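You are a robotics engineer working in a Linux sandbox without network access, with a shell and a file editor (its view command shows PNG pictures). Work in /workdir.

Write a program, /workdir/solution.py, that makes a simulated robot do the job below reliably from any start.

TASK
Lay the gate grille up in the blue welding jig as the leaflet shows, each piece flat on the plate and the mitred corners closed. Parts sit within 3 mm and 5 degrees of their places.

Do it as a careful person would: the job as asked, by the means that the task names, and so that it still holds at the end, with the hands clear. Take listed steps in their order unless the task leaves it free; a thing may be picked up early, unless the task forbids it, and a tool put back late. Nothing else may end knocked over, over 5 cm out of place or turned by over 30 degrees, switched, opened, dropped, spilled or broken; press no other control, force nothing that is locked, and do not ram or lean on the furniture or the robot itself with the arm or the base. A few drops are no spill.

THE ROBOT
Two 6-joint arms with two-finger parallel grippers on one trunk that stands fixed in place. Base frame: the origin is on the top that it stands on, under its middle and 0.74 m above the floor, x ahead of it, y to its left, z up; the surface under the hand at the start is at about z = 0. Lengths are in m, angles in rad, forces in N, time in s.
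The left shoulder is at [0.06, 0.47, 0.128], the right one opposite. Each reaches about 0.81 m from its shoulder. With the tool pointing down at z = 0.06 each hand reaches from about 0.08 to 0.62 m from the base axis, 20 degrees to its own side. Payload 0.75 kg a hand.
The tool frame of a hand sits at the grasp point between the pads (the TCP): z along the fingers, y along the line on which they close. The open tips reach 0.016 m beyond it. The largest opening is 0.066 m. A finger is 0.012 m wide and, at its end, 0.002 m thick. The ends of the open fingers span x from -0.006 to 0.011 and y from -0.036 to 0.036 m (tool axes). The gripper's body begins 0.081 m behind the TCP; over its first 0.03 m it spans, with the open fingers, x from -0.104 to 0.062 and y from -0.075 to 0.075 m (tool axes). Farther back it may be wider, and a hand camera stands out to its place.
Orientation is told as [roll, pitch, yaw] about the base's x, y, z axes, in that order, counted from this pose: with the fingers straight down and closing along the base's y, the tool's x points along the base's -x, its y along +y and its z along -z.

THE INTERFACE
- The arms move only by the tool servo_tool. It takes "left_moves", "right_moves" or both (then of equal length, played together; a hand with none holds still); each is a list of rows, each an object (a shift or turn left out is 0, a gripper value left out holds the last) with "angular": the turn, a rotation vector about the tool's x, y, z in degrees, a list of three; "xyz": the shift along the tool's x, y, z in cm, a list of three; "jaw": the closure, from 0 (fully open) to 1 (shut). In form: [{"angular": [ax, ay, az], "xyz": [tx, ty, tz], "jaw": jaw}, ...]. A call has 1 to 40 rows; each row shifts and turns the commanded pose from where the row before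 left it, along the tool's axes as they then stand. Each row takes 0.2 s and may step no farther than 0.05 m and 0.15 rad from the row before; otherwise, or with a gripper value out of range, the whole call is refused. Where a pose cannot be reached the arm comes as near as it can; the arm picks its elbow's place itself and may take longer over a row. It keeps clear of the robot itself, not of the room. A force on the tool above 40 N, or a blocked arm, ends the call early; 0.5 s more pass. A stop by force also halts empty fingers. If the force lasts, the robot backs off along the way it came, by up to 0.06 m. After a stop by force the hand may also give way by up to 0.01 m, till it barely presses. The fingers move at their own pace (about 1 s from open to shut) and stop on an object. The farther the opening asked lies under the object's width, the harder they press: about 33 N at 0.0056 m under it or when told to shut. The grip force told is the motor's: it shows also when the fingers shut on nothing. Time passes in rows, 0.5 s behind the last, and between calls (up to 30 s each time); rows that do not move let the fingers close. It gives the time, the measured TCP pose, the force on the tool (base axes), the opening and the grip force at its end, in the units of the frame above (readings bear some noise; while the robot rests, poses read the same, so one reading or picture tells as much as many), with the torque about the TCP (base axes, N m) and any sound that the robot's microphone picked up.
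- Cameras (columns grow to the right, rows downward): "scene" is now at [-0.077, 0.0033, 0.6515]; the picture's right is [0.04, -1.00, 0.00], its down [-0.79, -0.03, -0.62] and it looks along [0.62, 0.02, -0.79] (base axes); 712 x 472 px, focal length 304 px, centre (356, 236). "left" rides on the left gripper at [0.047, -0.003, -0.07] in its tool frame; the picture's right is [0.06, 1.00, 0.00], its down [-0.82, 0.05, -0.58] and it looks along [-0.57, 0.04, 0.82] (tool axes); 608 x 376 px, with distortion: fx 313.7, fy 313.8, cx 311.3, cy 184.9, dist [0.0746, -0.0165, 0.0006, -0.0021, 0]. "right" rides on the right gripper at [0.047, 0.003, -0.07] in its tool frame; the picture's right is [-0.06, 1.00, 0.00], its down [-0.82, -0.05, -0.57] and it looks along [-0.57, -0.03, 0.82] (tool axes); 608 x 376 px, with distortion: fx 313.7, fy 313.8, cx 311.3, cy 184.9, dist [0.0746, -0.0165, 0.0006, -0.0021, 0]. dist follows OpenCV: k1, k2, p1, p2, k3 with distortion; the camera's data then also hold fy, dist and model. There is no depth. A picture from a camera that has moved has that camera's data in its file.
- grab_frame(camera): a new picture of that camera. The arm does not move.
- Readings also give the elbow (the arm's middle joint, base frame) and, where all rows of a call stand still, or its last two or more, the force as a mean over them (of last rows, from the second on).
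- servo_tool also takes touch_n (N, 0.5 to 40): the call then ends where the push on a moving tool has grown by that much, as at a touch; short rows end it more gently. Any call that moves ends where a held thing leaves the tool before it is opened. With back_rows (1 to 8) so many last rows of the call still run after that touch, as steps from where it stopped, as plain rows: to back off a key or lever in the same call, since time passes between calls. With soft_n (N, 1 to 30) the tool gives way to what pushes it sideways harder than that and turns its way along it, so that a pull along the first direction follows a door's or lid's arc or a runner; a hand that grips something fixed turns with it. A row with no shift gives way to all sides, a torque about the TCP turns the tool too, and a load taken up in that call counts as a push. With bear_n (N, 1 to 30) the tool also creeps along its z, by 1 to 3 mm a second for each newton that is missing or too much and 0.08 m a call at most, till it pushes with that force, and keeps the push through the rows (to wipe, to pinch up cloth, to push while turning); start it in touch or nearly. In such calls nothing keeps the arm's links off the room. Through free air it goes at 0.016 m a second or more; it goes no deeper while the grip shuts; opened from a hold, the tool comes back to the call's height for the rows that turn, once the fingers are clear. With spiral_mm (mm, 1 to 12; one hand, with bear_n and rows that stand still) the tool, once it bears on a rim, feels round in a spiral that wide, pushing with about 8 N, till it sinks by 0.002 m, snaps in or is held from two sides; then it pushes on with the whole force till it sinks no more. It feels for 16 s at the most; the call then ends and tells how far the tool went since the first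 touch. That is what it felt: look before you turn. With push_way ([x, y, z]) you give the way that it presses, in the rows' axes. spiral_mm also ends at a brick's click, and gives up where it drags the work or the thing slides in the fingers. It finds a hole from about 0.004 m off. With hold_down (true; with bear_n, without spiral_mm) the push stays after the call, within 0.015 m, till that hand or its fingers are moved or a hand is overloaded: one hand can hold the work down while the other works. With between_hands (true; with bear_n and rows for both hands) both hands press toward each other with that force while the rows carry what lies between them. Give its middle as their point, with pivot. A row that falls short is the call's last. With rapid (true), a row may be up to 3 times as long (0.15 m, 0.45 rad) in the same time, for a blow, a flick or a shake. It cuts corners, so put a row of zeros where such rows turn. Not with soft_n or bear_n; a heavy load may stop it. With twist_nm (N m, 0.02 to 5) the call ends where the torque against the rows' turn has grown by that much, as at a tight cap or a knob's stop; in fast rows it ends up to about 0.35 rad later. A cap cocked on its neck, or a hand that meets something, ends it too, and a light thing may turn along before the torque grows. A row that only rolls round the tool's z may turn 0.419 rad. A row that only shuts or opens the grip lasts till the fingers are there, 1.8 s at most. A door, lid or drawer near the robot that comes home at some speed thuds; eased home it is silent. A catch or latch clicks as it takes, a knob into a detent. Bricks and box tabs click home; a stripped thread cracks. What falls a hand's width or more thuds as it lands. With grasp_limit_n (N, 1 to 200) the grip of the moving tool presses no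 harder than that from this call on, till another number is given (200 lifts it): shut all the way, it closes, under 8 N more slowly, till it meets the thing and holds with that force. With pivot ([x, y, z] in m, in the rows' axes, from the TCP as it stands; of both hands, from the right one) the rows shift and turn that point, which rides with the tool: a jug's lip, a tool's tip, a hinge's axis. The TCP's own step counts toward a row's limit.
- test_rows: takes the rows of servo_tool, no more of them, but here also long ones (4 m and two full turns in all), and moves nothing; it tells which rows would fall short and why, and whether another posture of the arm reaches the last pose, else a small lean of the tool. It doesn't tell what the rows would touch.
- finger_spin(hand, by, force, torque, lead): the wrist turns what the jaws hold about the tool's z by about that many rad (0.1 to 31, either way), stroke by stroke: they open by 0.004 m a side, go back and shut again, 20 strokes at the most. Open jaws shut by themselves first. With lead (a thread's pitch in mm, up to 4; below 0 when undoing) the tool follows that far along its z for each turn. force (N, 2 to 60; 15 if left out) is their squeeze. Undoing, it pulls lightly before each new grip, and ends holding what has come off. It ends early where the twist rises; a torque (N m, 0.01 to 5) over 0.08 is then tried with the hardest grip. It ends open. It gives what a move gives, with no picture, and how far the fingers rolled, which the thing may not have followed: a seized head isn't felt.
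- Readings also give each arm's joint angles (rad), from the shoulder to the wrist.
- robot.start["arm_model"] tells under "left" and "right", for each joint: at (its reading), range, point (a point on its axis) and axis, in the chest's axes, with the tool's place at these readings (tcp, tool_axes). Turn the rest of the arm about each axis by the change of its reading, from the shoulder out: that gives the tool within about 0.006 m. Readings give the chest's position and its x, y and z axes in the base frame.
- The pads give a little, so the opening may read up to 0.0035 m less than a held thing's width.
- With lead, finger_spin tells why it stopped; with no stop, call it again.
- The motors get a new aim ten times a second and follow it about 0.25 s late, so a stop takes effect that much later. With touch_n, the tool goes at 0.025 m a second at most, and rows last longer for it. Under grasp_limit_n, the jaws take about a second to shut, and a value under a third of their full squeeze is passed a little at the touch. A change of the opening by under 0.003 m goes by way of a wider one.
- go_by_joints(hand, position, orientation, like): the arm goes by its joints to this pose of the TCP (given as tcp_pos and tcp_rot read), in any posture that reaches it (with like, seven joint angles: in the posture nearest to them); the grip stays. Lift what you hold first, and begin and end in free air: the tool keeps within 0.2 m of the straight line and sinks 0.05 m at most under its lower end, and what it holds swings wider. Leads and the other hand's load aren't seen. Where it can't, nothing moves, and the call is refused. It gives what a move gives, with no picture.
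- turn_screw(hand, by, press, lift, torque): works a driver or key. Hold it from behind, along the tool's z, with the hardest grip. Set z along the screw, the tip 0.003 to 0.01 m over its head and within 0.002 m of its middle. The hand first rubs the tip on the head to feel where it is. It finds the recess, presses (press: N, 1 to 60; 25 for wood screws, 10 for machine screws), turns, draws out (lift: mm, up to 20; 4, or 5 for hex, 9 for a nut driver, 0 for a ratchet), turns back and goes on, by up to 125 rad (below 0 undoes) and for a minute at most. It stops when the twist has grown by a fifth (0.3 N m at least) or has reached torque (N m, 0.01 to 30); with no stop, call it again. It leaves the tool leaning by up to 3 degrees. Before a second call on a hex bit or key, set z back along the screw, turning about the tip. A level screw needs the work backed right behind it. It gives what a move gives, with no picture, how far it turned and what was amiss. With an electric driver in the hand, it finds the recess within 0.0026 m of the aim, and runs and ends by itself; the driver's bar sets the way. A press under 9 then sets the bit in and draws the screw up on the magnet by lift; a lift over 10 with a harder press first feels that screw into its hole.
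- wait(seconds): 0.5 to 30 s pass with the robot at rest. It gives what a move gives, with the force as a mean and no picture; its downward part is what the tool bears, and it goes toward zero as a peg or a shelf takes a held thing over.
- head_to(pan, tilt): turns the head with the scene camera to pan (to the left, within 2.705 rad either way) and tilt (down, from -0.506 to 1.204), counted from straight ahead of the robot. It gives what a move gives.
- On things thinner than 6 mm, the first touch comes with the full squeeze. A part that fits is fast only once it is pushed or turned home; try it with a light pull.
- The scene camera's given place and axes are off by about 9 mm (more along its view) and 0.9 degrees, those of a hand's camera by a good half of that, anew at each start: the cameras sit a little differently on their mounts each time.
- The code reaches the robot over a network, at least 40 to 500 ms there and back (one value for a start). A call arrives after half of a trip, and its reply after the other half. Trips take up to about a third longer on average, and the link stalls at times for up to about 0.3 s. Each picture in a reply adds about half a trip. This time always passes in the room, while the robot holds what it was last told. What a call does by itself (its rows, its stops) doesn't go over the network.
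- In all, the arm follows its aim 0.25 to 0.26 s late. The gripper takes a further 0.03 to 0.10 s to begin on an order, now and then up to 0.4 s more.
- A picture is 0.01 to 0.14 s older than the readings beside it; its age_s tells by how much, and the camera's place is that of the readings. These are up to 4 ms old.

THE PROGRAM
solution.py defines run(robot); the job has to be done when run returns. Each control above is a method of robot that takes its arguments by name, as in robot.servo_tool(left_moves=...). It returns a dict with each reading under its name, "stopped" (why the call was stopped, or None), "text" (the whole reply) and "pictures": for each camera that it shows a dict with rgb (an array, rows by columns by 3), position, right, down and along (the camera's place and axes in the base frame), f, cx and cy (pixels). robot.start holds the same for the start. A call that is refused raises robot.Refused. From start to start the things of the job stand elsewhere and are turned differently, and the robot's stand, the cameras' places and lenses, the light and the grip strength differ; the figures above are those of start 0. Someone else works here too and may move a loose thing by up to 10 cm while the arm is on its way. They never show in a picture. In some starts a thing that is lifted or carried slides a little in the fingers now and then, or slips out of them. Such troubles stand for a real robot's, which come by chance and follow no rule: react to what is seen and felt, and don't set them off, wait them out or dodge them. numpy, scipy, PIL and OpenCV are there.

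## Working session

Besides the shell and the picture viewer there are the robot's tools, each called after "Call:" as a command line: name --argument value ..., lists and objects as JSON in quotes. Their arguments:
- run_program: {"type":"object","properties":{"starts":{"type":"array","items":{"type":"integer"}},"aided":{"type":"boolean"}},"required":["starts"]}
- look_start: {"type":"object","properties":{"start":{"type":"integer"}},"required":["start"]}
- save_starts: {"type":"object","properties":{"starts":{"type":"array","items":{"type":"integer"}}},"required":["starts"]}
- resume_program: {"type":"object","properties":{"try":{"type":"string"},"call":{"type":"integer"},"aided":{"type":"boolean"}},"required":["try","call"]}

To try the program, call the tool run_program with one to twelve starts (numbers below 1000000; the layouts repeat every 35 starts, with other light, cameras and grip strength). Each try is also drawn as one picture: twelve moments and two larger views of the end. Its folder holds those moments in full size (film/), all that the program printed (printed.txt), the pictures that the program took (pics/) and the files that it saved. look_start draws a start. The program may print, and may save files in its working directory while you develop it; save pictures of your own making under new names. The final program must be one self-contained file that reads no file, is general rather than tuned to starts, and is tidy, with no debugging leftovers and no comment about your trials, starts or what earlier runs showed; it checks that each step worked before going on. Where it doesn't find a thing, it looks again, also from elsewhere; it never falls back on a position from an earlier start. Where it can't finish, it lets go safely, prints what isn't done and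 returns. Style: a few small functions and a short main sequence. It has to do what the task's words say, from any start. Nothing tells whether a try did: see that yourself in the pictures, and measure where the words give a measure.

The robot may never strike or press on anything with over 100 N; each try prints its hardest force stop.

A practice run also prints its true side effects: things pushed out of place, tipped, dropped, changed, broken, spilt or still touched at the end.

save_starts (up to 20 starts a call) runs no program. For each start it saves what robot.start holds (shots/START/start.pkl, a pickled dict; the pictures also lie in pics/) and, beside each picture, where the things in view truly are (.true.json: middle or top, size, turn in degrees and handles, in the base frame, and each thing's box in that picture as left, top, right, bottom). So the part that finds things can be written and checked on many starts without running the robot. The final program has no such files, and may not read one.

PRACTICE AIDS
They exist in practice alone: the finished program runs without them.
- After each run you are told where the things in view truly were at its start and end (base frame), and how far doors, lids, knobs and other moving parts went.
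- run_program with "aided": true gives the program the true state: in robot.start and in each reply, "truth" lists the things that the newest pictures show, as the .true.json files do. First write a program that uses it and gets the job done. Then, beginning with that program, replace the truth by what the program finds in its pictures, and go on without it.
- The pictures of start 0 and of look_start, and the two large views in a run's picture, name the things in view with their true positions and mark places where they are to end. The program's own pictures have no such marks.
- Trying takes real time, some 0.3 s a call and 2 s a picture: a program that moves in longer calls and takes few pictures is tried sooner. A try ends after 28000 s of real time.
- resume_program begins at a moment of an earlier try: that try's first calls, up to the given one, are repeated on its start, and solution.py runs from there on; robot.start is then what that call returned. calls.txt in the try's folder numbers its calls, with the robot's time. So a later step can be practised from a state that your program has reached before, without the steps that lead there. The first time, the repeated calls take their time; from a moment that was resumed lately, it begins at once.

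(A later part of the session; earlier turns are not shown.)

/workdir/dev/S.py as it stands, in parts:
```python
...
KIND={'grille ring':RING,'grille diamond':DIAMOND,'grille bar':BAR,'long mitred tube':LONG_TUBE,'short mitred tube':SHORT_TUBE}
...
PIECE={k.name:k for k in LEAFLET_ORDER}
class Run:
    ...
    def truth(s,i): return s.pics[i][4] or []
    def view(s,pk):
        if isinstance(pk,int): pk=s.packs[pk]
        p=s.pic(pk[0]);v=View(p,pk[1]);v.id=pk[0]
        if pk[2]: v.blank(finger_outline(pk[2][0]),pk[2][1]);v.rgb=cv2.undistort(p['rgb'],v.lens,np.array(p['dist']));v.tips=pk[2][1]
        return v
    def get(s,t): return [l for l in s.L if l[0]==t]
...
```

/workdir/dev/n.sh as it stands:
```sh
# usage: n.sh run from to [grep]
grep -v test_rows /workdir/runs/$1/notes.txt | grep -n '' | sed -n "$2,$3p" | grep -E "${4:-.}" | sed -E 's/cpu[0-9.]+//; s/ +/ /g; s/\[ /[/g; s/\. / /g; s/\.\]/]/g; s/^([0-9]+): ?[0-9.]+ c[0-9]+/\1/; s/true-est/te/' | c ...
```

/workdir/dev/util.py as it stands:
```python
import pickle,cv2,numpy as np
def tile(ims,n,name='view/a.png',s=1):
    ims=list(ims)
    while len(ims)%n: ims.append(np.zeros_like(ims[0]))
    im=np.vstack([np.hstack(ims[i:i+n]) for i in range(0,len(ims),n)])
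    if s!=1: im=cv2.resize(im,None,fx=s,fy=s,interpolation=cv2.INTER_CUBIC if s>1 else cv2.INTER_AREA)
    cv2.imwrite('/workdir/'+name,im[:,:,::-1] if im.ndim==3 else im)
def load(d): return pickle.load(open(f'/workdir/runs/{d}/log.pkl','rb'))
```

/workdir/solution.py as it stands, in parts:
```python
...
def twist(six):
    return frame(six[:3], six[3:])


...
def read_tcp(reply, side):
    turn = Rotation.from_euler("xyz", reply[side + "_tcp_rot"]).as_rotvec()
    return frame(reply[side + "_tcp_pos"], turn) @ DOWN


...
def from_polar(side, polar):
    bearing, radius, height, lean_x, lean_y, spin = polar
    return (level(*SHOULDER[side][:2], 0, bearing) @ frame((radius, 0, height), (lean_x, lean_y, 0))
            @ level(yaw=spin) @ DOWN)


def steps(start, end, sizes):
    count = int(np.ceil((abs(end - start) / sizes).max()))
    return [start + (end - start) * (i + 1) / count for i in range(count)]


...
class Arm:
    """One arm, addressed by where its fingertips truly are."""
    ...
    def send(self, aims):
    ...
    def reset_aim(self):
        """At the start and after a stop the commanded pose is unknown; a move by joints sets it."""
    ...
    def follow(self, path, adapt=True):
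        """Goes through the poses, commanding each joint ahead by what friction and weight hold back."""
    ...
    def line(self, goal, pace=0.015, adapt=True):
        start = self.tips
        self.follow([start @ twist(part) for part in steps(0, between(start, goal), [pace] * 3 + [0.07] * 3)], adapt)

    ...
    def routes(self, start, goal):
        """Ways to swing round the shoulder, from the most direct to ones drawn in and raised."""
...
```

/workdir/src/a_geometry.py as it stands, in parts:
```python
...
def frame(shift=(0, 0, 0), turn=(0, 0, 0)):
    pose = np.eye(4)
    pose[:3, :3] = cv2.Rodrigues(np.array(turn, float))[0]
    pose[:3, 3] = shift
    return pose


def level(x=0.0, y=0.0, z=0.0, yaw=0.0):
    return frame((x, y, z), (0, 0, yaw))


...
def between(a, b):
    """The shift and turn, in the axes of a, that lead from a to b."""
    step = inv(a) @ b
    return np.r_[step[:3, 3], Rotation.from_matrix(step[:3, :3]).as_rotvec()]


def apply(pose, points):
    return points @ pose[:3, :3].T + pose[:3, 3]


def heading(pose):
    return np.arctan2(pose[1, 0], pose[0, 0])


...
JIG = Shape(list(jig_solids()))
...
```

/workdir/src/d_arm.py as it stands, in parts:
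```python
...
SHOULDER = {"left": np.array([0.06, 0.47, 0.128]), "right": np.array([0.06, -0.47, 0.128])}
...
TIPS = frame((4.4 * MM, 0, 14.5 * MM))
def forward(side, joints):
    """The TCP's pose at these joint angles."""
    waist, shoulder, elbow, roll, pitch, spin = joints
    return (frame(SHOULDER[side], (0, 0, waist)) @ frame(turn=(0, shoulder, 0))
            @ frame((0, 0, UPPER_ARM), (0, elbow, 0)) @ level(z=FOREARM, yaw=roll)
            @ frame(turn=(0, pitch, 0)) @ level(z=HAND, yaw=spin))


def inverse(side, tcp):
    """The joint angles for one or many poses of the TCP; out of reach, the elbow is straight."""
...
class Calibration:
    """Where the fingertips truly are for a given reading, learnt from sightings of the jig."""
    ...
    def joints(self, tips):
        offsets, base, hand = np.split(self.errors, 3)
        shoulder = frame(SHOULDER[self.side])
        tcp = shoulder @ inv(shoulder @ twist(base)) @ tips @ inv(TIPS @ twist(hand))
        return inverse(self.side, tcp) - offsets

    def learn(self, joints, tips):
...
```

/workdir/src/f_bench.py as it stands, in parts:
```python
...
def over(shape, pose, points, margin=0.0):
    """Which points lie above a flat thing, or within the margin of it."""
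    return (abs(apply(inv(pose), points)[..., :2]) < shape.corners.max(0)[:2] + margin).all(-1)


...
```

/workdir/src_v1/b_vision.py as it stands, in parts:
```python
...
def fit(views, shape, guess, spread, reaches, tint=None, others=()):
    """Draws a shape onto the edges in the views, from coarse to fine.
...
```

```bash
cd /workdir; sh dev/n.sh 015_start149 1 500 'PLAN|review|TROUBLE' | sed -n '/PLAN bar/,$p' | head -34
```

```text
150 p101 PLAN bar right [498.4 -420.8 7.7] y5.6 t0.0 -> [299.7 -22 20 ] y84.5 t0.0 grasp [0 0 -2 0 -0 0] lean 0.0 
167 p106 review bar place 1 0.70 0.76 jig [-34.7 -0.4 19 ] y-90.1 t0.0 te [-0.5 0.6 1 ] tilt 0
169 p108 review bar place None 0.73 0.73 jig [-91.8 337.2 21.6] y-83.6 t0.0 te [-0 2.1 1.4] tilt 0
170 p108 PLAN bar right [322.8 -363 21.6] y90.9 t0.0 -> [228 -15.1 20 ] y84.5 t0.0 grasp [0 0 -1 0 -0 0] lean 0.0 
187 p113 review bar place 0 0.71 0.75 jig [34.8 1.6 19.1] y-89.9 t0.0 te [-0.4 -0.8 0.9] tilt 0
189 p115 review long tube place None 0.63 0.63 jig [-6.9 -306.3 25.8] y-84.8 t0.0 te [-0.6 -1.4 -0.8] tilt 0
190 p115 PLAN long tube left [300.2 285.7 25.8] y89.7 t0.0 -> [270.1 46.4 22 ] y-5.5 t0.0 grasp [-16 0 -3 -18 -0 179] lean 0.0 
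206 p120 review long tube place None 0.69 0.70 jig [1.2 -66 21.7] y-179.9 t0.0 te [0.6 -0.8 0.3] tilt 0
208 p120 PLAN long tube left [269 47.3 21.7] y-5.4 t0.0 -> [269 47.3 21.7] y-5.4 t0.0 grasp [-16 0 -3 0 -0 0] lean 0.0 
218 p123 review long tube place 1 0.68 0.70 jig [-0.2 -66.6 21.8] y180.0 t0.0 te [1 -0.2 0.2] tilt 0
221 p128 review long tube place None 0.70 0.70 jig [134.6 -262.1 8.9] y-61.9 t0.0 te [0.1 -0.3 1.1] tilt 0
222 p128 PLAN long tube left [155.1 255.2 8.9] y112.6 t0.0 -> [257.6 -83.4 22 ] y174.5 t0.0 grasp [16 0 -3 18 0 179] lean 0.0 
229 p130 TROUBLE there is no way to carry the long tube
254 p132 review long tube place None 0.22 0.71 jig [132.6 -260.3 8.8] y-61.1 t0.0 te [0.4 0.5 1.2] tilt 0
255 p132 PLAN long tube left [156.9 253.3 8.8] y113.4 t0.0 -> [257.6 -83.4 22 ] y174.5 t0.0 grasp [16 0 -3 18 0 179] lean 0.0 
275 p139 review long tube place None 0.68 0.68 jig [-2 64 22.1] y-0.3 t0.0 te [0.4 0.1 -0.1] tilt 0
277 p139 PLAN long tube left [259.7 -82.4 22.1] y174.2 t0.0 -> [259.7 -82.4 22.1] y174.2 t0.0 grasp [16 0 -3 18 0 179] lean 0.0 
287 p142 review long tube place 0 0.66 0.66 jig [-0.6 65.8 21.9] y-0.0 t0.0 te [-0.2 0.4 0.1] tilt 0
289 p144 review short tube place None 0.73 0.73 jig [-61.2 -310 22.9] y-84.9 t0.0 te [0.5 -1 2.1] tilt 0
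290 p144 PLAN short tube left [354.6 284.1 22.9] y89.6 t0.0 -> [155.1 -8 22 ] y84.5 t0.0 grasp [0 0 1 0 -0 180] lean 0.0 
307 p149 review short tube place 0 0.70 0.75 jig [108.8 -0.3 21.1] y-90.2 t0.0 te [-0.7 -1.5 0.9] tilt 0
309 p151 review short tube place None 0.76 0.76 jig [-156.3 -319.7 9.3] y99.3 t90.0 te [0.1 0.7 -2.4] tilt 90
310 p151 PLAN short tube left [450.2 284.7 9.3] y-86.2 t90.0 -> [360 320 28.8] y174.5 t147.0 grasp [16 0 1 0 -0 180] lean 0.0 
323 p156 review short tube place None 0.11 0.66 jig [-64.1 -350.6 23.4] y-177.0 t0.0 te [1.6 0.4 1.6] tilt 0
325 p156 PLAN short tube left [361.4 324.2 23.4] y-2.5 t0.0 -> [372.7 -29.1 22 ] y-95.5 t0.0 grasp [0 0 1 0 -0 0] lean 0.0 
345 p163 TROUBLE the short tube does not go into its place
349 p165 review short tube place None 0.19 0.51 jig [-107.6 1.5 26.4] y-88.1 t94.0 te [1.3 2.8 4.7] tilt 39
350 p165 PLAN short tube left [370.8 -30.4 26.4] y86.4 t94.0 -> [360 230 28.8] y174.5 t33.0 grasp [0 0 1 18 0 179] lean 0.0 
351 p166 TROUBLE the short tube is not where it was
355 p168 review short tube place None 0.53 0.53 jig [-107.5 1.3 26.3] y-88.0 t93.1 te [1.1 2.8 4.8] tilt 39
356 p168 PLAN short tube left [370.8 -30.2 26.3] y86.5 t93.1 -> [360 230 28.8] y174.5 t33.0 grasp [0 0 1 18 0 179] lean 0.0 
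357 p169 TROUBLE the short tube is not where it was
361 p171 review short tube place None 0.55 0.57 jig [-107.6 1.3 26.2] y-88.1 t92.4 te [1.2 2.9 4.7] tilt 39
362 p171 PLAN short tube left [370.9 -30.2 26.2] y86.4 t92.4 -> [360 230 28.8] y174.5 t33.0 grasp [0 0 1 18 0 179] lean 0.0 
```

```bash
cd /workdir; sh dev/n.sh 015_start160 1 400 'inspect'; sh dev/n.sh 015_start149 222 232;  sh dev/n.sh 015_start149 296 349
```

```text
13 p16 inspect diamond 0.78 [495 -452 9.3] y3.8 t0.9
14 p18 inspect diamond 0.67 [386.5 -445.2 25.1] y36.9 t1.0
15 p20 inspect ring 0.84 [189.9 -397.1 9.3] y0.0 t1.7
16 p22 inspect ring 0.78 [268.6 -491.1 19.7] y0.0 t23.2
17 p24 inspect ring 0.75 [385.8 -518.1 8.6] y0.0 t1.2
18 p26 inspect ring 0.77 [389.4 -345.4 24.1] y-0.0 t1.3
19 p28 inspect long tube 0.64 short tube 0.33 bar 0.22 [177 261.9 9.7] y-77.8 t92.0
20 p30 inspect long tube 0.51 short tube 0.37 bar 0.82 [486.6 -357.4 6.4] y62.1 t0.8
21 p32 inspect long tube 0.63 short tube 0.68 bar 0.17 [358.9 242 24.6] y90.3 t2.0
22 p34 inspect long tube 0.66 short tube 0.23 bar 0.24 [305.2 241.3 24.5] y90.4 t1.6
23 p36 inspect short tube 0.41 bar 0.53 [348.5 -179.7 5.1] y0.9 t5.1
24 p38 inspect short tube 0.62 [472.1 306.3 19.3] y-130.0 t9.5
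111 p77 inspect diamond 0.25 [397.6 -445.9 10.1] y34.4 t1.1
112 p79 inspect diamond 0.23 [175.4 -214.3 22.2] y2.3 t39.1
132 p89 inspect diamond 0.75 [350.4 -340.1 25.2] y51.2 t1.3
222 p128 PLAN long tube left [155.1 255.2 8.9] y112.6 t0.0 -> [257.6 -83.4 22 ] y174.5 t0.0 grasp [16 0 -3 18 0 179] lean 0.0 
223 p129 look [0 -1.2 -0 ] 0.75 te [0.1 0.9 1.2] tilt 0
224 p129 settle z25 n1 [0.1 0 0.3] F [-1 -0 1]
225 p129 press z13 n1 [0.1 -0.7 -0.5] F [0 0 1]
226 p129 settle z6 n1 [0.3 -1.1 0.1] F [-1 -0 2]
227 p129 hold gap 19.4 [-0.8 0 1.1]
228 p130 check 0.70 [0.4 -0.1 5.5 0 22.7 0.1] te [0.3 -0.1 0.7] tilt 21
229 p130 TROUBLE there is no way to carry the long tube
230 p130 press z92 n1 [-0.3 -0 -0.8] F [-0 -0 -0]
231 p130 press z88 n1 [-0.1 -0.1 -1.5] F [1 -1 0]
232 p130 press z84 n1 [-0.1 -0.1 -1 ] F [-1 -1 -1]
296 p146 check 0.69 same te [0.5 -0.4 2.3] tilt 0
297 p147 check 0.64 same te [-0.2 -0.3 1.6] tilt 0
298 p147 sight 0.50 [-0.3 0.2 0.2 0 0 -0.2]
299 p147 settle z50 n3 [0.3 0.8 0 ] F [1 -4 -3]
300 p147 settle z39 n1 [-0.8 -0.4 -0.7] F [0 -0 1]
301 p147 press z36 n1 [-0.5 -1.2 -0.6] F [-1 3 -1]
302 p147 press z30 n1 [-0.6 0.1 -0.2] F [1 -1 0]
303 p147 settle z24 n4 [-0.3 -0.6 0.2] F [1 -4 -2]
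304 p147 press z24 n1 [-1.1 -1.5 -0.7] F [-2 3 -2]
305 p148 sight 0.48 [-1.1 -0.5 -0 -0 -0.1 -0.1]
306 p149 sight 0.53 [-1.2 -0 -0.7 0.1 -0.1 0.1]
307 p149 review short tube place 0 0.70 0.75 jig [108.8 -0.3 21.1] y-90.2 t0.0 te [-0.7 -1.5 0.9] tilt 0
308 p149 glance d57 r69 r72
309 p151 review short tube place None 0.76 0.76 jig [-156.3 -319.7 9.3] y99.3 t90.0 te [0.1 0.7 -2.4] tilt 90
310 p151 PLAN short tube left [450.2 284.7 9.3] y-86.2 t90.0 -> [360 320 28.8] y174.5 t147.0 grasp [16 0 1 0 -0 180] lean 0.0 
311 p152 look [0.2 -0 -0.4] 0.67 te [-0.1 0.7 -2 ] tilt 90
312 p152 settle z30 n1 [0.4 -0.4 -0.5] F [1 -0 0]
313 p152 press z18 n1 [-0.2 0.3 -0.6] F [1 -0 1]
314 p152 settle z11 n1 [-0.6 0.3 0.3] F [0 -0 2]
315 p152 hold gap 19.0 [0.6 0.4 -0 ]
316 p153 check 0.58 same te [0.1 0.2 -2.3] tilt 90
317 p154 check 0.69 same te [-1 0.5 -1.4] tilt 34
318 p154 settle z39 n1 [1.2 1.8 1.8] F [-1 -0 -0]
319 p154 press z32 n1 [-0.5 1.1 0.3] F [1 0 -0]
320 p154 press z28 n1 [-0.5 -0.3 -0.5] F [-3 0 4]
321 p154 press z24 n1 [-1.2 -3.9 -2.3] F [-6 2 14]
322 p154 press z20 n1 BLOCKED [-2.5 -7.1 -3.8] F [-6 4 21]
323 p156 review short tube place None 0.11 0.66 jig [-64.1 -350.6 23.4] y-177.0 t0.0 te [1.6 0.4 1.6] tilt 0
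324 p156 glance d59 b68
325 p156 PLAN short tube left [361.4 324.2 23.4] y-2.5 t0.0 -> [372.7 -29.1 22 ] y-95.5 t0.0 grasp [0 0 1 0 -0 0] lean 0.0 
326 p157 look [0.2 0.6 0 ] 0.69 te [1.4 -0.1 1.6] tilt 0
327 p157 settle z44 n1 [-0.3 0.4 0.5] F [-0 1 1]
328 p157 press z32 n1 [0.2 0.8 -0.2] F [1 0 1]
329 p157 settle z25 n1 [-0.2 0.4 -0.8] F [1 1 1]
330 p157 hold gap 19.0 [-0.5 0 -0.6]
331 p158 check 0.70 same te [0.8 0.2 2.2] tilt 0
332 p159 check 0.70 same te [-0.9 -0.4 -0.2] tilt 0
333 p159 sight 0.42 [-0.4 0.9 1 0 -0 0.2]
334 p159 settle z51 n1 [-0.5 0.9 -1.4] F [-1 1 -0]
335 p159 settle z41 n3 BLOCKED [-0 2.3 -5.3] F [-1 -0 -3]
336 p160 check 0.68 same te [-1.7 -1.2 0.6] tilt 1
337 p161 check 0.73 same te [-1.2 -0.5 0.5] tilt 0
338 p161 sight 0.42 [-0.8 0.6 -0.8 -0.1 -0.1 0.1]
339 p161 settle z49 n5 [-0.3 0.4 0.5] F [2 -3 -2]
340 p161 settle z39 n3 BLOCKED [-2.6 1.9 -4.6] F [2 -3 -3]
341 p162 check 0.72 same te [-1.6 -0.7 0.6] tilt 1
342 p163 check 0.68 same te [-0.5 -0.8 -0.1] tilt 1
343 p163 sight 0.41 [-0.6 0.6 -0.3 0 -0 -0 ]
344 p163 settle z50 n6 BLOCKED [-1 0.5 -4 ] F [4 -5 -2]
345 p163 TROUBLE the short tube does not go into its place
346 p163 press z49 n1 BLOCKED [-1.3 1.2 -5.2] F [3 -4 -1]
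347 p164 sight 0.68 [1 -0.1 -1 0 -0.1 0 ]
348 p165 sight 0.65 [-0.2 -0.1 1 0.2 -0.1 0.2]
349 p165 review short tube place None 0.19 0.51 jig [-107.6 1.5 26.4] y-88.1 t94.0 te [1.3 2.8 4.7] tilt 39
```

```bash
cd /workdir/dev; cat f1.py; grep -v test_rows ../runs/015_start149/notes.txt | sed -n '332p;346p' | cut -c1-30
```

```text
from S import *
R=Run(sys.argv[1]);a,b=map(float,sys.argv[2:4])
for l in R.get('follow'):
    _,side,n,goal,tips,sag,lead,err,F,clk=l
    if a<=clk<=b: print('%.1f'%clk,side[0],n,'r%.2f'%to_polar(side,goal)[1],'z%.0f'%(goal[2,3]*1000),'err',(err*1000).round().astype(int),'lead',lead.round(1),'sag',(sag*1000).round().astype(int),((tips-goal)[:3,3]*1000).round(1))
1506.1 c790 p159 check 0.70 sa
1535.9 c817 p163   press z49 n
```

```bash
cd /workdir/dev; sed -i 's/\.round(1))$/.round(1),np.round(F))/' f1.py; OMP_NUM_THREADS=1 python3 f1.py 015_start149 1504 1536 | sed -E 's/ +/ /g; s/\[ /[/g; s/\. / /g'
```

```text
1506.1 l 18 r0.59 z64 err [-7 -19 44 3 -28 -8] lead [-1 1 -1 -1 1 1.] sag [-1 -18 4 3 5 3] [3.4 0.6 2.2] [-3 5 -1.]
1507.9 l 3 r0.59 z51 err [0 -19 42 -1 -28 0] lead [0.5 1 1 1 -1 -1 ] sag [-1 -22 8 2 1 3] [0.9 -0.6 1.4] [-1 1 -0.]
1509.2 l 2 r0.59 z41 err [-1 -13 35 4 -19 1] lead [-0.2 -1 1 -0.4 -1 -1 ] sag [-2 -26 12 4 -3 4] [1.2 -1.7 2.8] [5 -7 -1.]
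1510.3 l 1 r0.59 z41 err [-1 -2 17 1 -8 3] lead [-1 -1 1 1 -1 0.1] sag [-2 -27 16 4 -7 5] [1.3 -1.2 3.8] [3 -3 -2.]
1511.3 l 1 r0.59 z41 err [-1 -1 19 -6 -12 0] lead [-1 -1 1 1 -1 1.] sag [-3 -28 20 1 -11 5] [2.3 -0.2 5.3] [-1 -0 -3.]
1512.8 l 3 r0.59 z66 err [0 -16 43 -2 -23 -1] lead [-1 1 -1 1 1 1.] sag [-1 -26 12 1 -3 3] [1.6 -1.2 3.7] [-4 4 -2.]
1514.3 l 1 r0.59 z64 err [-6 2 8 2 0 -3] lead [-1 -1 1 -1 -1 -1.] sag [-4 -25 16 2 -3 1] [3.5 0.2 3.5] [3 -6 -1.]
1516.4 l 4 r0.59 z49 err [2 -16 45 0 -22 2] lead [1 1 -1 0.1 -1 1 ] sag [-3 -29 20 2 -7 2] [0.7 -3.1 4.1] [-4 6 -2.]
1517.5 l 1 r0.59 z49 err [-2 -1 12 1 -5 -4] lead [1 -1 1 -0.1 -1 1 ] sag [-4 -30 24 2 -9 0] [1.6 -0.5 2.8] [5 -6 -1.]
1518.6 l 1 r0.59 z49 err [-2 2 4 1 0 -5] lead [-1 -1 1 0.8 -1 -1 ] sag [-5 -29 26 3 -9 -2] [1.4 -0.2 2.3] [5 -6 -0.]
1519.7 l 1 r0.59 z49 err [-1 -11 17 -3 -12 4] lead [-1 1 1 1 -1 -1.] sag [-6 -30 30 2 -13 0] [1 0.5 -0.9] [-4 5 -1.]
1520.9 l 1 r0.59 z49 err [-1 -7 12 1 -6 1] lead [-1 -1 1 -1 -1 1.] sag [-6 -30 30 2 -17 0] [0.3 -0.3 -0.5] [2 -3 -2.]
1522.2 l 2 r0.59 z39 err [1 -5 15 -1 -6 2] lead [-1 -1 1 0.3 -1 1 ] sag [-6 -30 30 2 -20 1] [0.6 -1.5 1.8] [6 -6 -1.]
1523.3 l 1 r0.59 z39 err [1 -3 16 0 -6 1] lead [-0.2 -1 1 -0.3 -1 1 ] sag [-5 -30 30 2 -22 2] [0.8 -1.7 2.9] [-0 1 -3.]
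1524.5 l 1 r0.59 z39 err [0 -3 21 -1 -5 1] lead [0.5 -1 1 -0.5 -1 1 ] sag [-5 -30 30 2 -25 2] [1.6 -2.7 4.6] [2 -3 -3.]
1526.0 l 3 r0.60 z65 err [0 -13 31 0 -10 -1] lead [0.2 1 -1 -0.5 1 1 ] sag [-6 -30 30 2 -21 0] [1.3 -2.5 1.9] [-3 6 -2.]
1527.4 l 1 r0.59 z64 err [4 -1 2 -1 14 1] lead [-1 -1 1 0.2 -1 -1 ] sag [-4 -30 30 2 -17 0] [-0.2 -4 0.1] [4 -7 -1.]
1529.2 l 3 r0.59 z50 err [1 5 -2 -1 12 0] lead [1 1 -1 -1 -1 1.] sag [-3 -28 29 1 -13 0] [1.1 -2.3 2.1] [-2 2 -2.]
1530.3 l 1 r0.59 z50 err [1 -12 25 1 -12 5] lead [1 1 -1 -1 1 0.6] sag [-3 -30 30 2 -17 2] [0.3 -1.6 0.5] [-4 5 -2.]
1531.4 l 1 r0.59 z50 err [0 3 -2 -2 7 1] lead [1 -1 1 -0.1 -1 1 ] sag [-3 -29 29 1 -13 3] [1.3 -0.8 0.9] [4 -6 -2.]
1532.4 l 1 r0.59 z50 err [-2 0 8 0 -3 0] lead [0.7 1 -1 -1 1 1 ] sag [-4 -29 30 1 -14 3] [1.4 -0.3 2.3] [-3 6 -1.]
1533.5 l 1 r0.59 z50 err [0 -2 -7 0 5 -3] lead [-1 0.8 1 -0.6 -1 0.9] sag [-4 -30 27 1 -12 1] [-0.2 0.4 -3.3] [-1 1 -1.]
1534.6 l 1 r0.59 z50 err [0 0 14 1 -8 0] lead [-1 -1 -1 -0.2 1 -1 ] sag [-4 -30 30 1 -16 1] [0.4 -1.1 4 ] [4 -5 -2.]
1535.9 l 2 r0.59 z49 err [0 4 9 0 -2 0] lead [-0.9 -1 1 -0.2 -1 -1 ] sag [-4 -30 30 2 -17 0] [1.1 -1.4 5.2] [3 -4 -1.]
```

```bash
cd /workdir/dev; cat > f2.py <<'E'
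from S import *
def data(run,side):
    R=Run(run);rows=[];prev=np.zeros(6);cal=Calibration(side);load=None
    for l in R.L:
        if l[0]=='learn' and l[1]==side: cal.learn(l[2],l[3])
        if l[0]!='follow' or l[1]!=side: continue
        _,_,n,goal,tips,sag,lead,err,F,clk=l
        g=cal.joints(goal);q=g-err
        a=np.clip(prev+np.clip(.5*err,-.004,.004),-.03,.03)
        if abs(a-sag).max()<1e-6 or abs(prev-sag).max()<1e-9: used=prev
        else: used=sag-np.clip(.5*err,-.004,.004)
        u,f=np.sin(np.cumsum(g[1:3]))
        cmd=g+used+lead*np.array([2.2,8.5+9*u,6.8,3.3,3.2,2.4])/1000+np.array([0,-15*u-9*f,-8*f,0,0,0])/1000
        rows.append((clk,n,goal[2,3],cmd,q,lead,np.array(F),g));prev=sag
    return rows
import pickle
D={(r,s):data('015_start%d'%r,s) for r in (140,141,149,160,164,168) for s in SHOULDER}
pickle.dump(D,open('/tmp/f2.pkl','wb'))
E
OMP_NUM_THREADS=1 python3 f2.py; cat > f3.py <<'E'
from S import *
import pickle
D=pickle.load(open('/tmp/f2.pkl','rb'))
def jac(side,q):
    T=forward(side,q);C=frame((0.3,0,0.03))
    return np.array([between(np.eye(4),inv(C)@forward(side,q+1e-6*e)@inv(T)@C)/1e-6 for e in np.eye(6)]).T
def tj(side,q):
    T=forward(side,q);return np.array([between(T,forward(side,q+1e-6*e))/1e-6 for e in np.eye(6)]).T
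for (r,s),rows in D.items():
    rows=[(x,p) for x,p in zip(rows[1:],rows) if x[2]>0.045]
    A=[];B=[];Js=[]
    for (clk,n,z,cmd,q,lead,F,g),p in rows:
        u,f=np.sin(np.cumsum(q[1:3]));J=tj(s,q)*np.r_[1,1,1,.1,.1,.1][:,None]
        G=np.zeros((6,5));G[1,0]=u;G[1,1]=f;G[2,2]=f;G[1,3]=lead[1]*u;G[2,4]=lead[2]*f
        A.append(J@np.c_[np.diag(lead),G,inv(jac(s,q))]);B.append(J@(cmd-q));Js.append(J@(g-q))
    A=np.array(A);B=np.array(B);out=[]
    for k in (11,17):
        a=A[:,:,:k].reshape(-1,k);x=least_squares(lambda x:a@x-B.ravel()*1000,np.zeros(k),jac=lambda x:a.copy(),loss='soft_l1',f_scale=.5).x
        out.append(np.percentile(norm((A[:,:,:k]@x-B*1000)[:,:3],axis=1),(50,90)))
    print(r,s[0],len(rows),'now',np.percentile(norm(np.array(Js)[:,:3],axis=1)*1000,(50,90)),*out,x[:6],x[6:11],x[11:])
E
OMP_NUM_THREADS=1 python3 f3.py | sed -E 's/ +/ /g; s/\[ /[/g'
```

```text
140 l 48 now [1.1 2.2] [1.5 2.7] [1. 2.3] [1.2 8.4 -0.8 0.6 3.6 2.1] [-9.8 -10.6 -9.9 8.7 9.1] [-1. -0.2 -1.2 -0.4 1.8 2.5]
140 r 108 now [1.8 2.9] [2.5 3.9] [1.6 2.7] [1.5 9.2 19.1 0.7 2.8 1. ] [-18.8 -8.7 -9. 7.8 -12.2] [2.1 -0.9 2.4 0.1 -2.5 -0.3]
141 l 140 now [1.8 3.9] [2.6 4.5] [1.6 3.3] [1.9 7.2 13.8 1.9 3.2 2.2] [-17.3 -9. -8.1 11.3 -6.9] [-3.2 0.1 2.9 -3. 1.5 -6.1]
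141 r 119 now [2. 3.8] [2.1 3.9] [1.7 2.9] [1.5 8.5 13.4 2. 2.5 2.8] [-16.5 -10. -8.4 8.9 -6.4] [0.6 0.9 -2.9 0.2 2.6 -3.1]
149 l 142 now [2.4 5.2] [2.5 5.2] [1.8 3.1] [2.4 8.2 10. 1.6 2.4 1.6] [-19.2 -11. -8.6 8.7 -5.5] [-1.8 1.5 2.3 0.1 -2.8 -6.5]
149 r 139 now [1.9 4.8] [2. 4.1] [1.6 3.2] [0.7 7.9 23.6 0. 1.2 1.6] [-19.2 -10. -8.6 9.2 -19.5] [-1.8 -0.1 -0.4 -0.6 0.9 5.2]
160 l 17 now [2.7 3.8] [1.9 2.9] [1.4 2.1] [1.8 8.2 25.4 0.7 2.2 1.3] [-20.1 -10.8 -9.8 11.8 -20.7] [0.7 -1.7 -0.4 -3.1 1.6 1.4]
160 r 144 now [1.5 3.1] [1.8 3.7] [1.9 3.2] [2.3 9.1 16.7 1.4 2.1 2.7] [-20.2 -8.8 -9. 7.4 -10.9] [-1.5 -0.1 0.8 -0.2 -0.8 2.2]
164 l 262 now [1.8 4.6] [2.8 5.2] [2. 3.8] [2.3 7.9 12.3 1.8 2.5 2.2] [-16.8 -8.9 -8.8 8.7 -6.7] [-2. 1.3 0.7 2.3 0.9 -5.1]
164 r 213 now [1.8 5. ] [2.4 4.7] [1.9 3.5] [2.7 7.6 17.1 2.3 3.1 2.7] [-15.2 -8.1 -10.5 10.1 -11. ] [-1.2 0.2 -0.4 2.1 -5.2 -1.1]
168 l 129 now [1.5 3.1] [2. 2.9] [1.4 2.5] [1.9 8. 5.3 1.6 3.5 2.7] [-15.9 -9.8 -8.7 9.3 1.5] [-0.2 -1.5 -1.1 -1.3 -0.5 -2.8]
168 r 112 now [1.7 3.1] [1.9 3.2] [1.8 2.8] [1.4 8.4 8.4 2.1 1.8 2.3] [-18. -7.5 -11.1 9.5 -2.7] [-0.7 0.6 -1.1 -0.6 1.8 -0.7]
```

```bash
cd /workdir; cat src/build.sh; cat > src/z_test.py <<'E'

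def run(robot):
    rng = np.random.default_rng(1); out = []
    arm = Arm(robot, "left"); arm.reset_aim()
    other = Arm(robot, "right"); other.reset_aim(); other.follow(list(other.routes(other.tips, other.home))[-2])
    def rec(tag, r, goal):
        R = arm.reply
        out.append((tag, r, goal, arm.aim, read_tcp(R, "left"), R["left_joint angles"], R["left_contact_force"], R["left_torque"], arm.lead.copy(), R["clock"]))
    def model(q):
        u, f = np.sin(np.cumsum(q[1:3]))
        return np.array([2.2, 8.5 + 9 * u, 6.8, 3.3, 3.2, 2.4]) / 1000, np.array([0, -15 * u - 9 * f, -8 * f, 0, 0, 0]) / 1000
    for r in (0.35, 0.5, 0.55, 0.565):
        base = from_polar("left", (-1.15, r, 0.09, 0, 0, 0.5))
        arm.follow(next(arm.routes(arm.tips, base)), adapt=False)
        for i in range(12):
            goal = frame(rng.uniform(-.004, .004, 3)) @ base
            arm.line(goal, 0.006, adapt=False); rec("A", r, goal)
            if i % 3 == 0: arm.send([arm.aim] * 5); rec("W", r, goal)
        for i in range(10):
            goal = frame(rng.uniform(-.004, .004, 3)) @ base
            q = arm.calibration.joints(goal); fr, w = model(q)
            aims = [arm.aim]
            for k, a in enumerate((1.3, 1.2, 1.12, 1.05, 0.98, 0.9, 0.8, 0.7, 0)):
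                aim = forward("left", q + w + (-1) ** k * a * fr); before = aims[-1]
                aims += [before @ twist(part) for part in steps(0, between(before, aim), [0.028] * 3 + [0.085] * 3)] + [aim]
            arm.send(aims[1:]); arm.lead = np.zeros(6); rec("B", r, goal)
        for i in range(10):
            goal = frame(rng.uniform(-.004, .004, 3)) @ base
            arm.line(goal, 0.001, adapt=False); rec("C", r, goal)
    print(arm.reply["text"]); print(list(arm.reply))
    pickle.dump(out, open("t.pkl", "wb"))
E
cp solution.py /tmp/solution_keep.py; sh src/build.sh z_test.py
```

```text
cd /workdir/src; if [ "$1" = final ]; then cat [a-y]_*.py > ../solution.py; else cat [a-y]_*.py z_log.py $1 > ../solution.py; fi; cd ..; python3 -B -c "import solution"
```

Call:
run_program --starts '[0]' --aided true

```text
start 0: the program ran to its end; ended at 358 s after 151 calls; force stops 0; side effects: none; picture: runs/016_start0/film.png
truly, at the start (base frame, m): blue welding jig middle [0.335, 0.01, 0.012], turned -90.0 degrees; grille ring middle [0.198, -0.385, 0.01], turned 157.0 degrees; grille ring middle [0.265, -0.24, 0.025], turned -74.0 degrees; grille ring middle [0.378, -0.183, 0.025], turned -70.0 degrees; grille ring middle [0.492, -0.382, 0.01], turned -131.0 degrees; grille diamond middle [0.28, -0.461, 0.01], turned -8.0 degrees; grille diamond middle [0.355, -0.407, 0.025], turned 136.0 degrees; grille bar middle [0.163, -0.253, 0.008], turned 104.0 degrees; grille bar middle [0.401, -0.305, 0.023], turned 75.0 degrees; long mitred tube middle [0.163, 0.216, 0.01], turned 101.0 degrees; long mitred tube middle [0.302, 0.365, 0.025], turned 96.0 degrees; short mitred tube middle [0.495, 0.341, 0.01], turned 142.0 degrees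; short mitred tube middle [0.37, 0.333, 0.025], turned -88.0 degrees; tube board middle [0.327, 0.305, 0.008], turned -89.0 degrees; ring board middle [0.335, -0.285, 0.008], turned -90.0 degrees; leaflet middle [0.55, 0.01, 0.133], turned -90.0 degrees
truly, at the end (base frame, m): blue welding jig middle [0.335, 0.01, 0.012], turned -90.0 degrees; grille ring middle [0.198, -0.385, 0.01], turned 157.0 degrees; grille ring middle [0.265, -0.24, 0.025], turned -74.0 degrees; grille ring middle [0.378, -0.183, 0.025], turned -70.0 degrees; grille ring middle [0.492, -0.382, 0.01], turned -131.0 degrees; grille diamond middle [0.28, -0.461, 0.01], turned -8.0 degrees; grille diamond middle [0.355, -0.407, 0.025], turned 136.0 degrees; grille bar middle [0.163, -0.253, 0.008], turned 104.0 degrees; grille bar middle [0.401, -0.305, 0.023], turned 75.0 degrees; long mitred tube middle [0.163, 0.216, 0.01], turned 101.0 degrees; long mitred tube middle [0.302, 0.365, 0.025], turned 96.0 degrees; short mitred tube middle [0.495, 0.341, 0.01], turned 142.0 degrees; short mitred tube middle [0.37, 0.333, 0.025], turned -88.0 degrees; leaflet middle [0.55, 0.01, 0.133], turned -90.0 degrees; ring board middle [0.335, -0.285, 0.008], turned -90.0 degrees; tube board middle [0.327, 0.305, 0.008], turned -89.0 degrees
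clock: 358.0
left_tcp_pos: [0.2981, -0.0453, 0.106]
left_tcp_rot: [0.0, 0.002, -0.649]
left_contact_force: [-2.8, 5.7, -0.7]
left_torque: [-0.07, -0.04, 0.01]
left_opening: 0.0659
left_grip_force: 0.2
left_joint angles: [1.138, 0.888, 0.0, 0.565, 0.002, 1.691, 0.489]
left_elbow: [0.1731, 0.2239, 0.271]
right_tcp_pos: [0.1882, -0.7266, 0.2633]
right_tcp_rot: [-0.002, -0.002, -1.096]
right_contact_force: [1.0, 0.5, 0.1]
right_torque: [-0.01, 0.01, 0.01]
right_opening: 0.0659
right_grip_force: 0.1
right_joint angles: [-1.107, -0.236, 0.0, 1.707, -0.002, 1.669, -0.01]
right_elbow: [0.0551, -0.4591, 0.434]
left joints allow a turn about the tool's z of: [3.491, -2.443]
chest position: [-0.0001, -0.0001, 0.128]
chest axes: [[1.0, 0.0, 0.0], [0.0, 1.0, 0.0], [0.0, 0.0, 1.0]]
head pan, tilt: [0.04, 0.906]
['stopped', 'text', 'clock', 'left_tcp_pos', 'left_tcp_rot', 'left_contact_force', 'left_torque', 'left_opening', 'left_grip_force', 'left_joint angles', 'left_elbow', 'right_tcp_pos', 'right_tcp_rot', 'right_contact_force', 'right_torque', 'right_opening', 'right_grip_force', 'right_joint angles', 'right_elbow', "left joints allow a turn about the tool's z of", 'chest position', 'chest axes', 'head pan, tilt', 'truth', 'pictures']
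```

```bash
cd /workdir/dev; cat > f4.py <<'E'
from S import *
import pickle
O=pickle.load(open('../runs/016_start0/t.pkl','rb'))
for r in (0.35,0.5,0.55,0.565):
    for tag in 'ABC':
        E=np.array([level(yaw=1.15)[:3,:3]@((o[4]@TIPS)-o[2])[:3,3]*1000 for o in O if o[0]==tag and o[1]==r])
        print(r,tag,'mean(rad,tan,z)',E.mean(0),'sd',E.std(0))
for o in O:
    if o[1]==0.565 and o[0] in 'AW':
        c=inverse('left',o[3]);q=inverse('left',o[4]);j=np.array(o[5])
        print(o[0],'cmd-q',((c-q)*1000).round().astype(int)[[1,2,4]],'lead',o[8][[1,2,4]].round(1),'q-j',((q[[1,2,4]]-j[[1,3,5]])*1000).round(),'F',level(yaw=1.15)[:3,:3]@o[6],'q',(q[[1,2]]*1000).round())
E
OMP_NUM_THREADS=1 python3 f4.py | sed -E 's/ +/ /g; s/\[ /[/g; s/\. / /g'
```

```text
0.35 A mean(rad,tan,z) [-0.3 -0.2 0.1] sd [0.7 0.6 0.7]
0.35 B mean(rad,tan,z) [0.3 -0.1 -0.1] sd [0.6 0.6 0.4]
0.35 C mean(rad,tan,z) [-0.4 0.4 -0.7] sd [0.5 0.9 0.6]
0.5 A mean(rad,tan,z) [-0.3 0.9 -1.1] sd [0.7 0.6 0.7]
0.5 B mean(rad,tan,z) [-0 1.1 -0.6] sd [0.6 0.7 1.6]
0.5 C mean(rad,tan,z) [-0.3 1.1 -1.2] sd [0.7 0.7 0.5]
0.55 A mean(rad,tan,z) [-0.6 1.5 -0.5] sd [0.7 0.6 0.7]
0.55 B mean(rad,tan,z) [-0.4 1.4 0.4] sd [0.5 0.6 1.8]
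0.55 C mean(rad,tan,z) [-0.2 1.4 -1.5] sd [0.7 0.8 1.3]
0.565 A mean(rad,tan,z) [-0.8 1.4 -1.6] sd [0.6 0.9 0.8]
0.565 B mean(rad,tan,z) [-0.3 1.7 -3.1] sd [0.9 0.7 1.8]
0.565 C mean(rad,tan,z) [-0 1.1 -1.8] sd [0.5 1 0.7]
A cmd-q [-42 3 -5] lead [-1 1 -1.] q-j [195 -197 0.] F [7.2 -0 1.2] q [1082 391.]
W cmd-q [-42 3 -6] lead [-1 1 -1.] q-j [197 -197 1.] F [7.4 0.1 0.3] q [1082 391.]
A cmd-q [-5 -22 6] lead [1 -1 1.] q-j [199 -202 3.] F [-6.2 0.3 -2.1] q [1108 322.]
A cmd-q [-33 -14 6] lead [-1 1 -1.] q-j [194 -194 -2.] F [8.5 0.2 0.8] q [1058 431.]
A cmd-q [6 -46 21] lead [1 -1 1.] q-j [195 -196 -1.] F [-5.9 0.3 -0.9] q [1113 338.]
W cmd-q [5 -44 20] lead [1 -1 1.] q-j [196 -196 1.] F [-6.2 0.5 -0.1] q [1114 336.]
A cmd-q [-32 -18 8] lead [-1 1 -1.] q-j [196 -196 -1.] F [8.2 0.3 0.1] q [1072 401.]
A cmd-q [11 -53 23] lead [1 -1 1.] q-j [196 -194 -0.] F [-6.3 0.2 -1.9] q [1077 392.]
A cmd-q [1 -36 13] lead [1 -1 1.] q-j [195 -197 0.] F [-6.4 0.4 -1.3] q [1103 339.]
W cmd-q [2 -37 14] lead [1 -1 1.] q-j [194 -194 -1.] F [-6.4 -0.4 -2.2] q [1102 340.]
A cmd-q [-36 -12 3] lead [-1 1 -1.] q-j [197 -199 0.] F [7.5 -0.4 0.8] q [1080 386.]
A cmd-q [-2 -27 9] lead [1 -1 1.] q-j [198 -201 3.] F [-2.4 -0.6 0.6] q [1104 344.]
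A cmd-q [-18 -43 22] lead [-1 1 -1.] q-j [194 -194 -3.] F [8.2 -0.2 0.2] q [1072 398.]
W cmd-q [-18 -42 21] lead [-1 1 -1.] q-j [196 -196 -1.] F [6.7 -0.5 1.4] q [1072 397.]
A cmd-q [17 -60 31] lead [1 -1 1.] q-j [197 -200 2.] F [-2.6 -0.2 1 ] q [1080 392.]
A cmd-q [-35 -17 8] lead [-1 1 -1.] q-j [198 -200 3.] F [8.6 -0.4 0.6] q [1044 474.]
```

```bash
cd /workdir/dev; cat > f5.py <<'E'
from S import *
import pickle
O=[o for o in pickle.load(open('../runs/016_start0/t.pkl','rb')) if o[0]!='W']
P=np.arange(.8,5,.002);tot=0
for r in (0.35,0.5,0.55,0.565):
    S_=[o for o in O if o[1]==r]
    E=np.array([((o[4]@TIPS)-o[2])[:3,3]*1000 for o in S_]);E-=E.mean(0);C=np.array([o[3][:3,3]*1000 for o in S_])
    tot=tot+abs((E[None]*np.exp(2j*np.pi*C[None]/P[:,None,None])).sum(1))**2/(E**2).sum(0)
    print(r,'lag1',(E[1:]*E[:-1]).sum(0)/(E*E).sum(0))
    if r==0.35: print(E[12:22].T)
    A=np.array([between(o[2],o[4]@TIPS)[3:]*1000 for o in S_ if o[0]=='B']);print('rot sd',A.std(0),A.mean(0))
for k in range(3): print(P[tot[:,k].argmax()],tot[:,k].max(),tot[:,k].mean())
E
OMP_NUM_THREADS=1 python3 f5.py; sed -n '18,21p' ../runs/016_start0/calls.txt | cut -c1-300
```

```text
0.35 lag1 [-0.2  0.4  0.1]
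[[ 0.5  0.5 -0.4  0.   0.4 -0.4  1.5 -0.7  0.3 -0.6]
 [-0.5 -1.6 -1.1  0.2 -0.5 -0.4 -0.3  0.5 -0.4 -0.6]
 [ 0.3  0.2  0.  -0.7  0.5  0.3 -0.1 -0.2  0.7  0.3]]
rot sd [0.8 2.5 2. ] [ 1.7  0.1 -0.8]
0.5 lag1 [ 0.2  0.1 -0. ]
rot sd [2.1 2.7 1. ] [ 1.6 -0.8 -0.8]
0.55 lag1 [-0.1 -0.1  0.1]
rot sd [2.6 3.2 1.1] [ 1.3 -0.5 -1.5]
0.565 lag1 [-0.2  0.2  0. ]
rot sd [1.8 1.9 2.2] [ 0.8  0.3 -1.4]
4.998000000000004 7.4922798886674 4.0292470490060515
1.1580000000000004 5.964645300808055 2.9633422568732852
1.2840000000000005 10.061967089714082 4.204031100527248
18 32.2 s servo_tool
19 33.4 s servo_tool
20 34.5 s servo_tool
21 38.9 s servo_tool
```

```bash
cd /workdir; cp /tmp/solution_keep.py solution.py; sh dev/n.sh 015_start164 1 700 'PLAN|TROUBLE|LOST|!!|BLOCKED' | sed -n '/PLAN bar/,$p' | head -38 | cut -c1-125; grep test_rows runs/015_start1{64,41}/notes.txt | grep -oE "start[0-9]+|row [0-9]+: [a-z' ]+" | sed -E 's/row [0-9]+: //' | paste - - | sort | uniq -c
```

```text
169 p102 PLAN bar right [464.7 -250.5 6.4] y19.6 t0.0 -> [160 -70 8] y89.8 t0.0 grasp [-16 0 -2 0 -11 0] lean 0.0 
181 p105 press z-3 n1 BLOCKED [-3.3 -0.6 -5.7] F [-1 -3 18]
184 p107 PLAN bar right [161 -71.4 7.1] y89.3 t0.0 -> [292.4 33.5 20 ] y-0.2 t0.0 grasp [0 0 -2 0 -0 0] lean 0.0 
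204 p114 PLAN bar right [114.7 -177.4 7.8] y6.3 t0.0 -> [120 -70 8] y89.8 t0.0 grasp [0 0 -2 0 -0 0] lean 0.0 
216 p117 press z-3 n1 BLOCKED [-1.8 -0.3 -7.1] F [-2 -5 18]
219 p119 PLAN bar right [119.5 -67.6 7.2] y89.1 t0.0 -> [160 -10 8] y89.8 t0.0 grasp [0 0 -2 0 -0 0] lean 0.0 
232 p122 press z-5 n1 BLOCKED [-1 -0.2 -8 ] F [0 -2 12]
235 p124 PLAN bar right [158.8 -10.2 7.3] y89.9 t0.0 -> [120 80 8] y89.8 t0.0 grasp [0 0 -2 0 -0 0] lean 0.0 
247 p127 press z-3 n1 BLOCKED [-1.5 -0.1 -7.3] F [0 -1 15]
250 p129 PLAN bar right [120.7 80.4 6.9] y89.4 t0.0 -> [140 170 8] y89.8 t0.0 grasp [-33 0 -2 0 -11 0] lean 0.0 
251 p129 TROUBLE there is no way to the bar
253 p131 PLAN bar left [120.3 80.5 7.5] y-90.4 t0.0 -> [292.6 105.5 20 ] y-0.2 t0.0 grasp [0 0 -1 0 -0 0] lean 0.0 
273 p138 PLAN long tube left [265.8 364.9 25.4] y89.7 t0.0 -> [357.7 69.2 22 ] y-90.2 t0.0 grasp [16 0 -3 0 11 0] lean 0.0 
291 p143 PLAN long tube left [357.8 67.3 22.5] y-90.2 t0.0 -> [357.8 67.3 22.5] y-90.2 t0.0 grasp [-16 0 -3 0 -11 0] lean 0.0
303 p146 PLAN long tube left [357.5 70.6 22.7] y-90.3 t0.0 -> [357.5 70.6 22.7] y-90.3 t0.0 grasp [16 0 -3 0 11 0] lean 0.0 
307 p147 settle z20 n3 BLOCKED [-0.7 0.2 -3.8] F [2 -3 0]
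308 p147 TROUBLE the fingers do not get down beside the long tube
312 p149 PLAN long tube left [357.7 70.5 22.5] y-90.3 t0.0 -> [357.7 70.5 22.5] y-90.3 t0.0 grasp [16 0 -3 0 11 0] lean 0.0 
325 p154 PLAN long tube left [123.6 357.7 19 ] y4.9 t4.9 -> [140 260 10] y-90.2 t0.0 grasp [65 0 -3 0 23 0] lean 0.0 
338 p157 press z-2 n1 BLOCKED [2.4 -0.2 -7.7] F [-3 2 21]
341 p159 PLAN long tube left [144.5 258.1 9.6] y-89.5 t0.0 -> [227.3 69.7 22 ] y89.8 t0.0 grasp [16 0 -3 0 11 0] lean 0.0 
359 p164 PLAN long tube right [226.1 67.9 22 ] y89.8 t0.0 -> [226.1 67.9 22 ] y89.8 t0.0 grasp [-16 0 -3 0 -0 0] lean 0.0 
363 p165 settle z19 n3 BLOCKED [-2.1 -1 -4.7] F [-1 -2 14]
364 p165 TROUBLE the fingers do not get down beside the long tube
368 p167 PLAN long tube right [225.5 68 22.4] y89.7 t0.0 -> [225.5 68 22.4] y89.7 t0.0 grasp [-16 0 -3 0 -0 0] lean 0.0 
380 p170 PLAN long tube right [225.9 67.5 21.4] y89.9 t0.0 -> [225.9 67.5 21.4] y89.9 t0.0 grasp [-16 0 -3 0 -0 0] lean 0.0 
393 p175 PLAN short tube left [319.8 364.7 25.4] y89.6 t0.0 -> [292.9 178.8 22 ] y-0.2 t0.0 grasp [0 0 1 0 -0 0] lean 0.0 
400 p177 !! servo_tool stopped in row 18 (left hand): the held thing left the tool; the commanded pose is now the measured on
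401 p177 TROUBLE left arm: stopped in row 18 (left hand): the held thing left the tool
403 p179 PLAN short tube left [334.2 290.4 24.6] y51.0 t0.0 -> [292.9 178.8 22 ] y-0.2 t0.0 grasp [0 0 1 0 -0 0] lean 0.0 
423 p186 PLAN short tube left [435 356.8 20.7] y-38.0 t8.4 -> [292.1 -39.8 22 ] y179.8 t0.0 grasp [0 0 1 0 -0 180] lean 0.0 
433 p189 settle z37 n3 BLOCKED [1.2 0.3 -3.4] F [0 3 -2]
441 p191 settle z23 n1 BLOCKED [-1 -0.9 -6 ] F [3 -5 -2]
445 p193 settle z48 n4 BLOCKED [-0.2 -1.5 -5.1] F [-0 0 -3]
446 p193 TROUBLE the short tube does not go into its place
453 p193 press z24 n1 BLOCKED [-0.2 -1.6 -8.1] F [0 2 12]
460 p204 review short tube LOST 0.17 0.40 0.35 jig [-115.6 0.1 20 ] y89.5 t0.0 te [-1.1 -2.6 9 ] tilt 42
489 p246 review short tube LOST 0.21 0.47 0.40 jig [-108.8 -0.2 29.1] y-89.5 t81.3 te [0.8 -0.8 4.2] tilt 42
   1114 start141	the arm would meet the other arm
    355 start141	the arm would meet the robot's body
    459 start164	the arm would meet the other arm
     35 start164	the arm would meet the robot's body
```

```bash
cd /workdir/dev; cat > r1.py <<'E'
from S import *
import pickle
C=[]
for run in ['015_start%d'%r for r in (140,141,149,160,164,168)]+['014_start114','014_start35','014_start71']:
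    R=Run(run);jt=None
    for _,name,before,packs,pose,others in R.get('review'):
        if not over(JIG,R.jig,pose[:3,3]): continue
        tr=R.truth(packs[-1][0]);J=[t for t in tr if 'jig' in t['name']];P=[t for t in tr if KIND.get(t['name']) is PIECE[name]]
        if not J or not P: continue
        j=J[0];W=R.jig@inv(level(*j['centre'][:2],0,heading(R.jig)+np.arctan(np.tan(np.radians(j['yaw'])-heading(R.jig)))))
        t=min(P,key=lambda t:norm(apply(W,np.array(t['centre']))-pose[:3,3]))
        C.append((run,name,before,packs,pose,others,apply(W,np.array(t['centre'])),t['tilt']))
print(t,j);pickle.dump(C,open('/tmp/rev.pkl','wb'));print(len(C))
E
OMP_NUM_THREADS=1 python3 r1.py; cat > r2.py <<'E'
from S import *
import pickle
C=pickle.load(open('/tmp/rev.pkl','rb'));R=None;out=collections.defaultdict(list)
for run,name,before,packs,pose,others,c,tilt in C:
    k=PIECE[name]
    if tilt>1 or norm(c-pose[:3,3])>.005: continue
    if R is None or R.n!=run: R=Run(run);R.n=run
    V=[R.view(p) for p in packs];O=[(PIECE[n],T) for n,T in others]
    flat=level(*pose[:2,3],.012+k.height/2,heading(pose))
    p2,f=fit(V,k,flat,[.003,.003,1e-5,1e-4,1e-4,.1],(4,3,2,2),others=O)
    A=R.jig[:3,:3] if k.hollow else flat[:3,:3]
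    out[name].append(np.r_[A.T@(c-pose[:3,3]),A.T@(c-p2[:3,3]),f/10]*1000)
for n,a in out.items(): a=np.array(a);print(n,len(a),'mean',a.mean(0),'sd',a.std(0),'max',abs(a).max(0),a[:,-1].min().round())
E
OMP_NUM_THREADS=1 python3 r2.py| sed -E 's/ +/ /g; s/\[ /[/g; s/\. / /g'
```

```text
{'name': 'long mitred tube', 'centre': [0.36, 0.104, 0.022], 'size': [0.238, 0.02, 0.02], 'yaw': 87.0, 'tilt': 0, 'foot_top_z': [0.012, 0.032]} {'name': 'blue welding jig', 'centre': [0.294, 0.108, 0.012], 'size': [0.27, 0.19, 0.024], 'yaw': 87.0, 'tilt': 0, 'foot_top_z': [0.0, 0.024]}
134
ring 24 mean [0.1 -0.2 0.5 0.1 -0.3 0 71.1] sd [0.8 0.3 0.4 0.9 0.3 0 4.6] max [1.4 0.8 1.2 1.5 0.9 0 79.5] 63.0
diamond 12 mean [0.2 0 0.1 0.3 0 0 73.5] sd [0.3 0.3 0.3 0.3 0.3 0 5.2] max [0.7 0.7 0.7 0.8 0.7 0 80.8] 65.0
bar 14 mean [-0.3 -0.2 0.5 -0.1 -0.1 0 71.1] sd [0.5 0.6 0.4 0.5 0.6 0 3.6] max [1.2 1.1 1 1 1.1 0 78.5] 66.0
long tube 23 mean [0.1 -0.1 0 0.1 -0.1 0 67.7] sd [0.5 0.7 0.4 0.5 0.6 0 6.7] max [1.2 1 0.9 1.2 1 0 79.5] 53.0
short tube 8 mean [0.1 -0.9 0.2 0 -0.9 0 73.5] sd [0.7 0.6 0.9 0.7 0.4 0 6.2] max [1.4 1.7 1.3 1.5 1.4 0 82.3] 65.0
```

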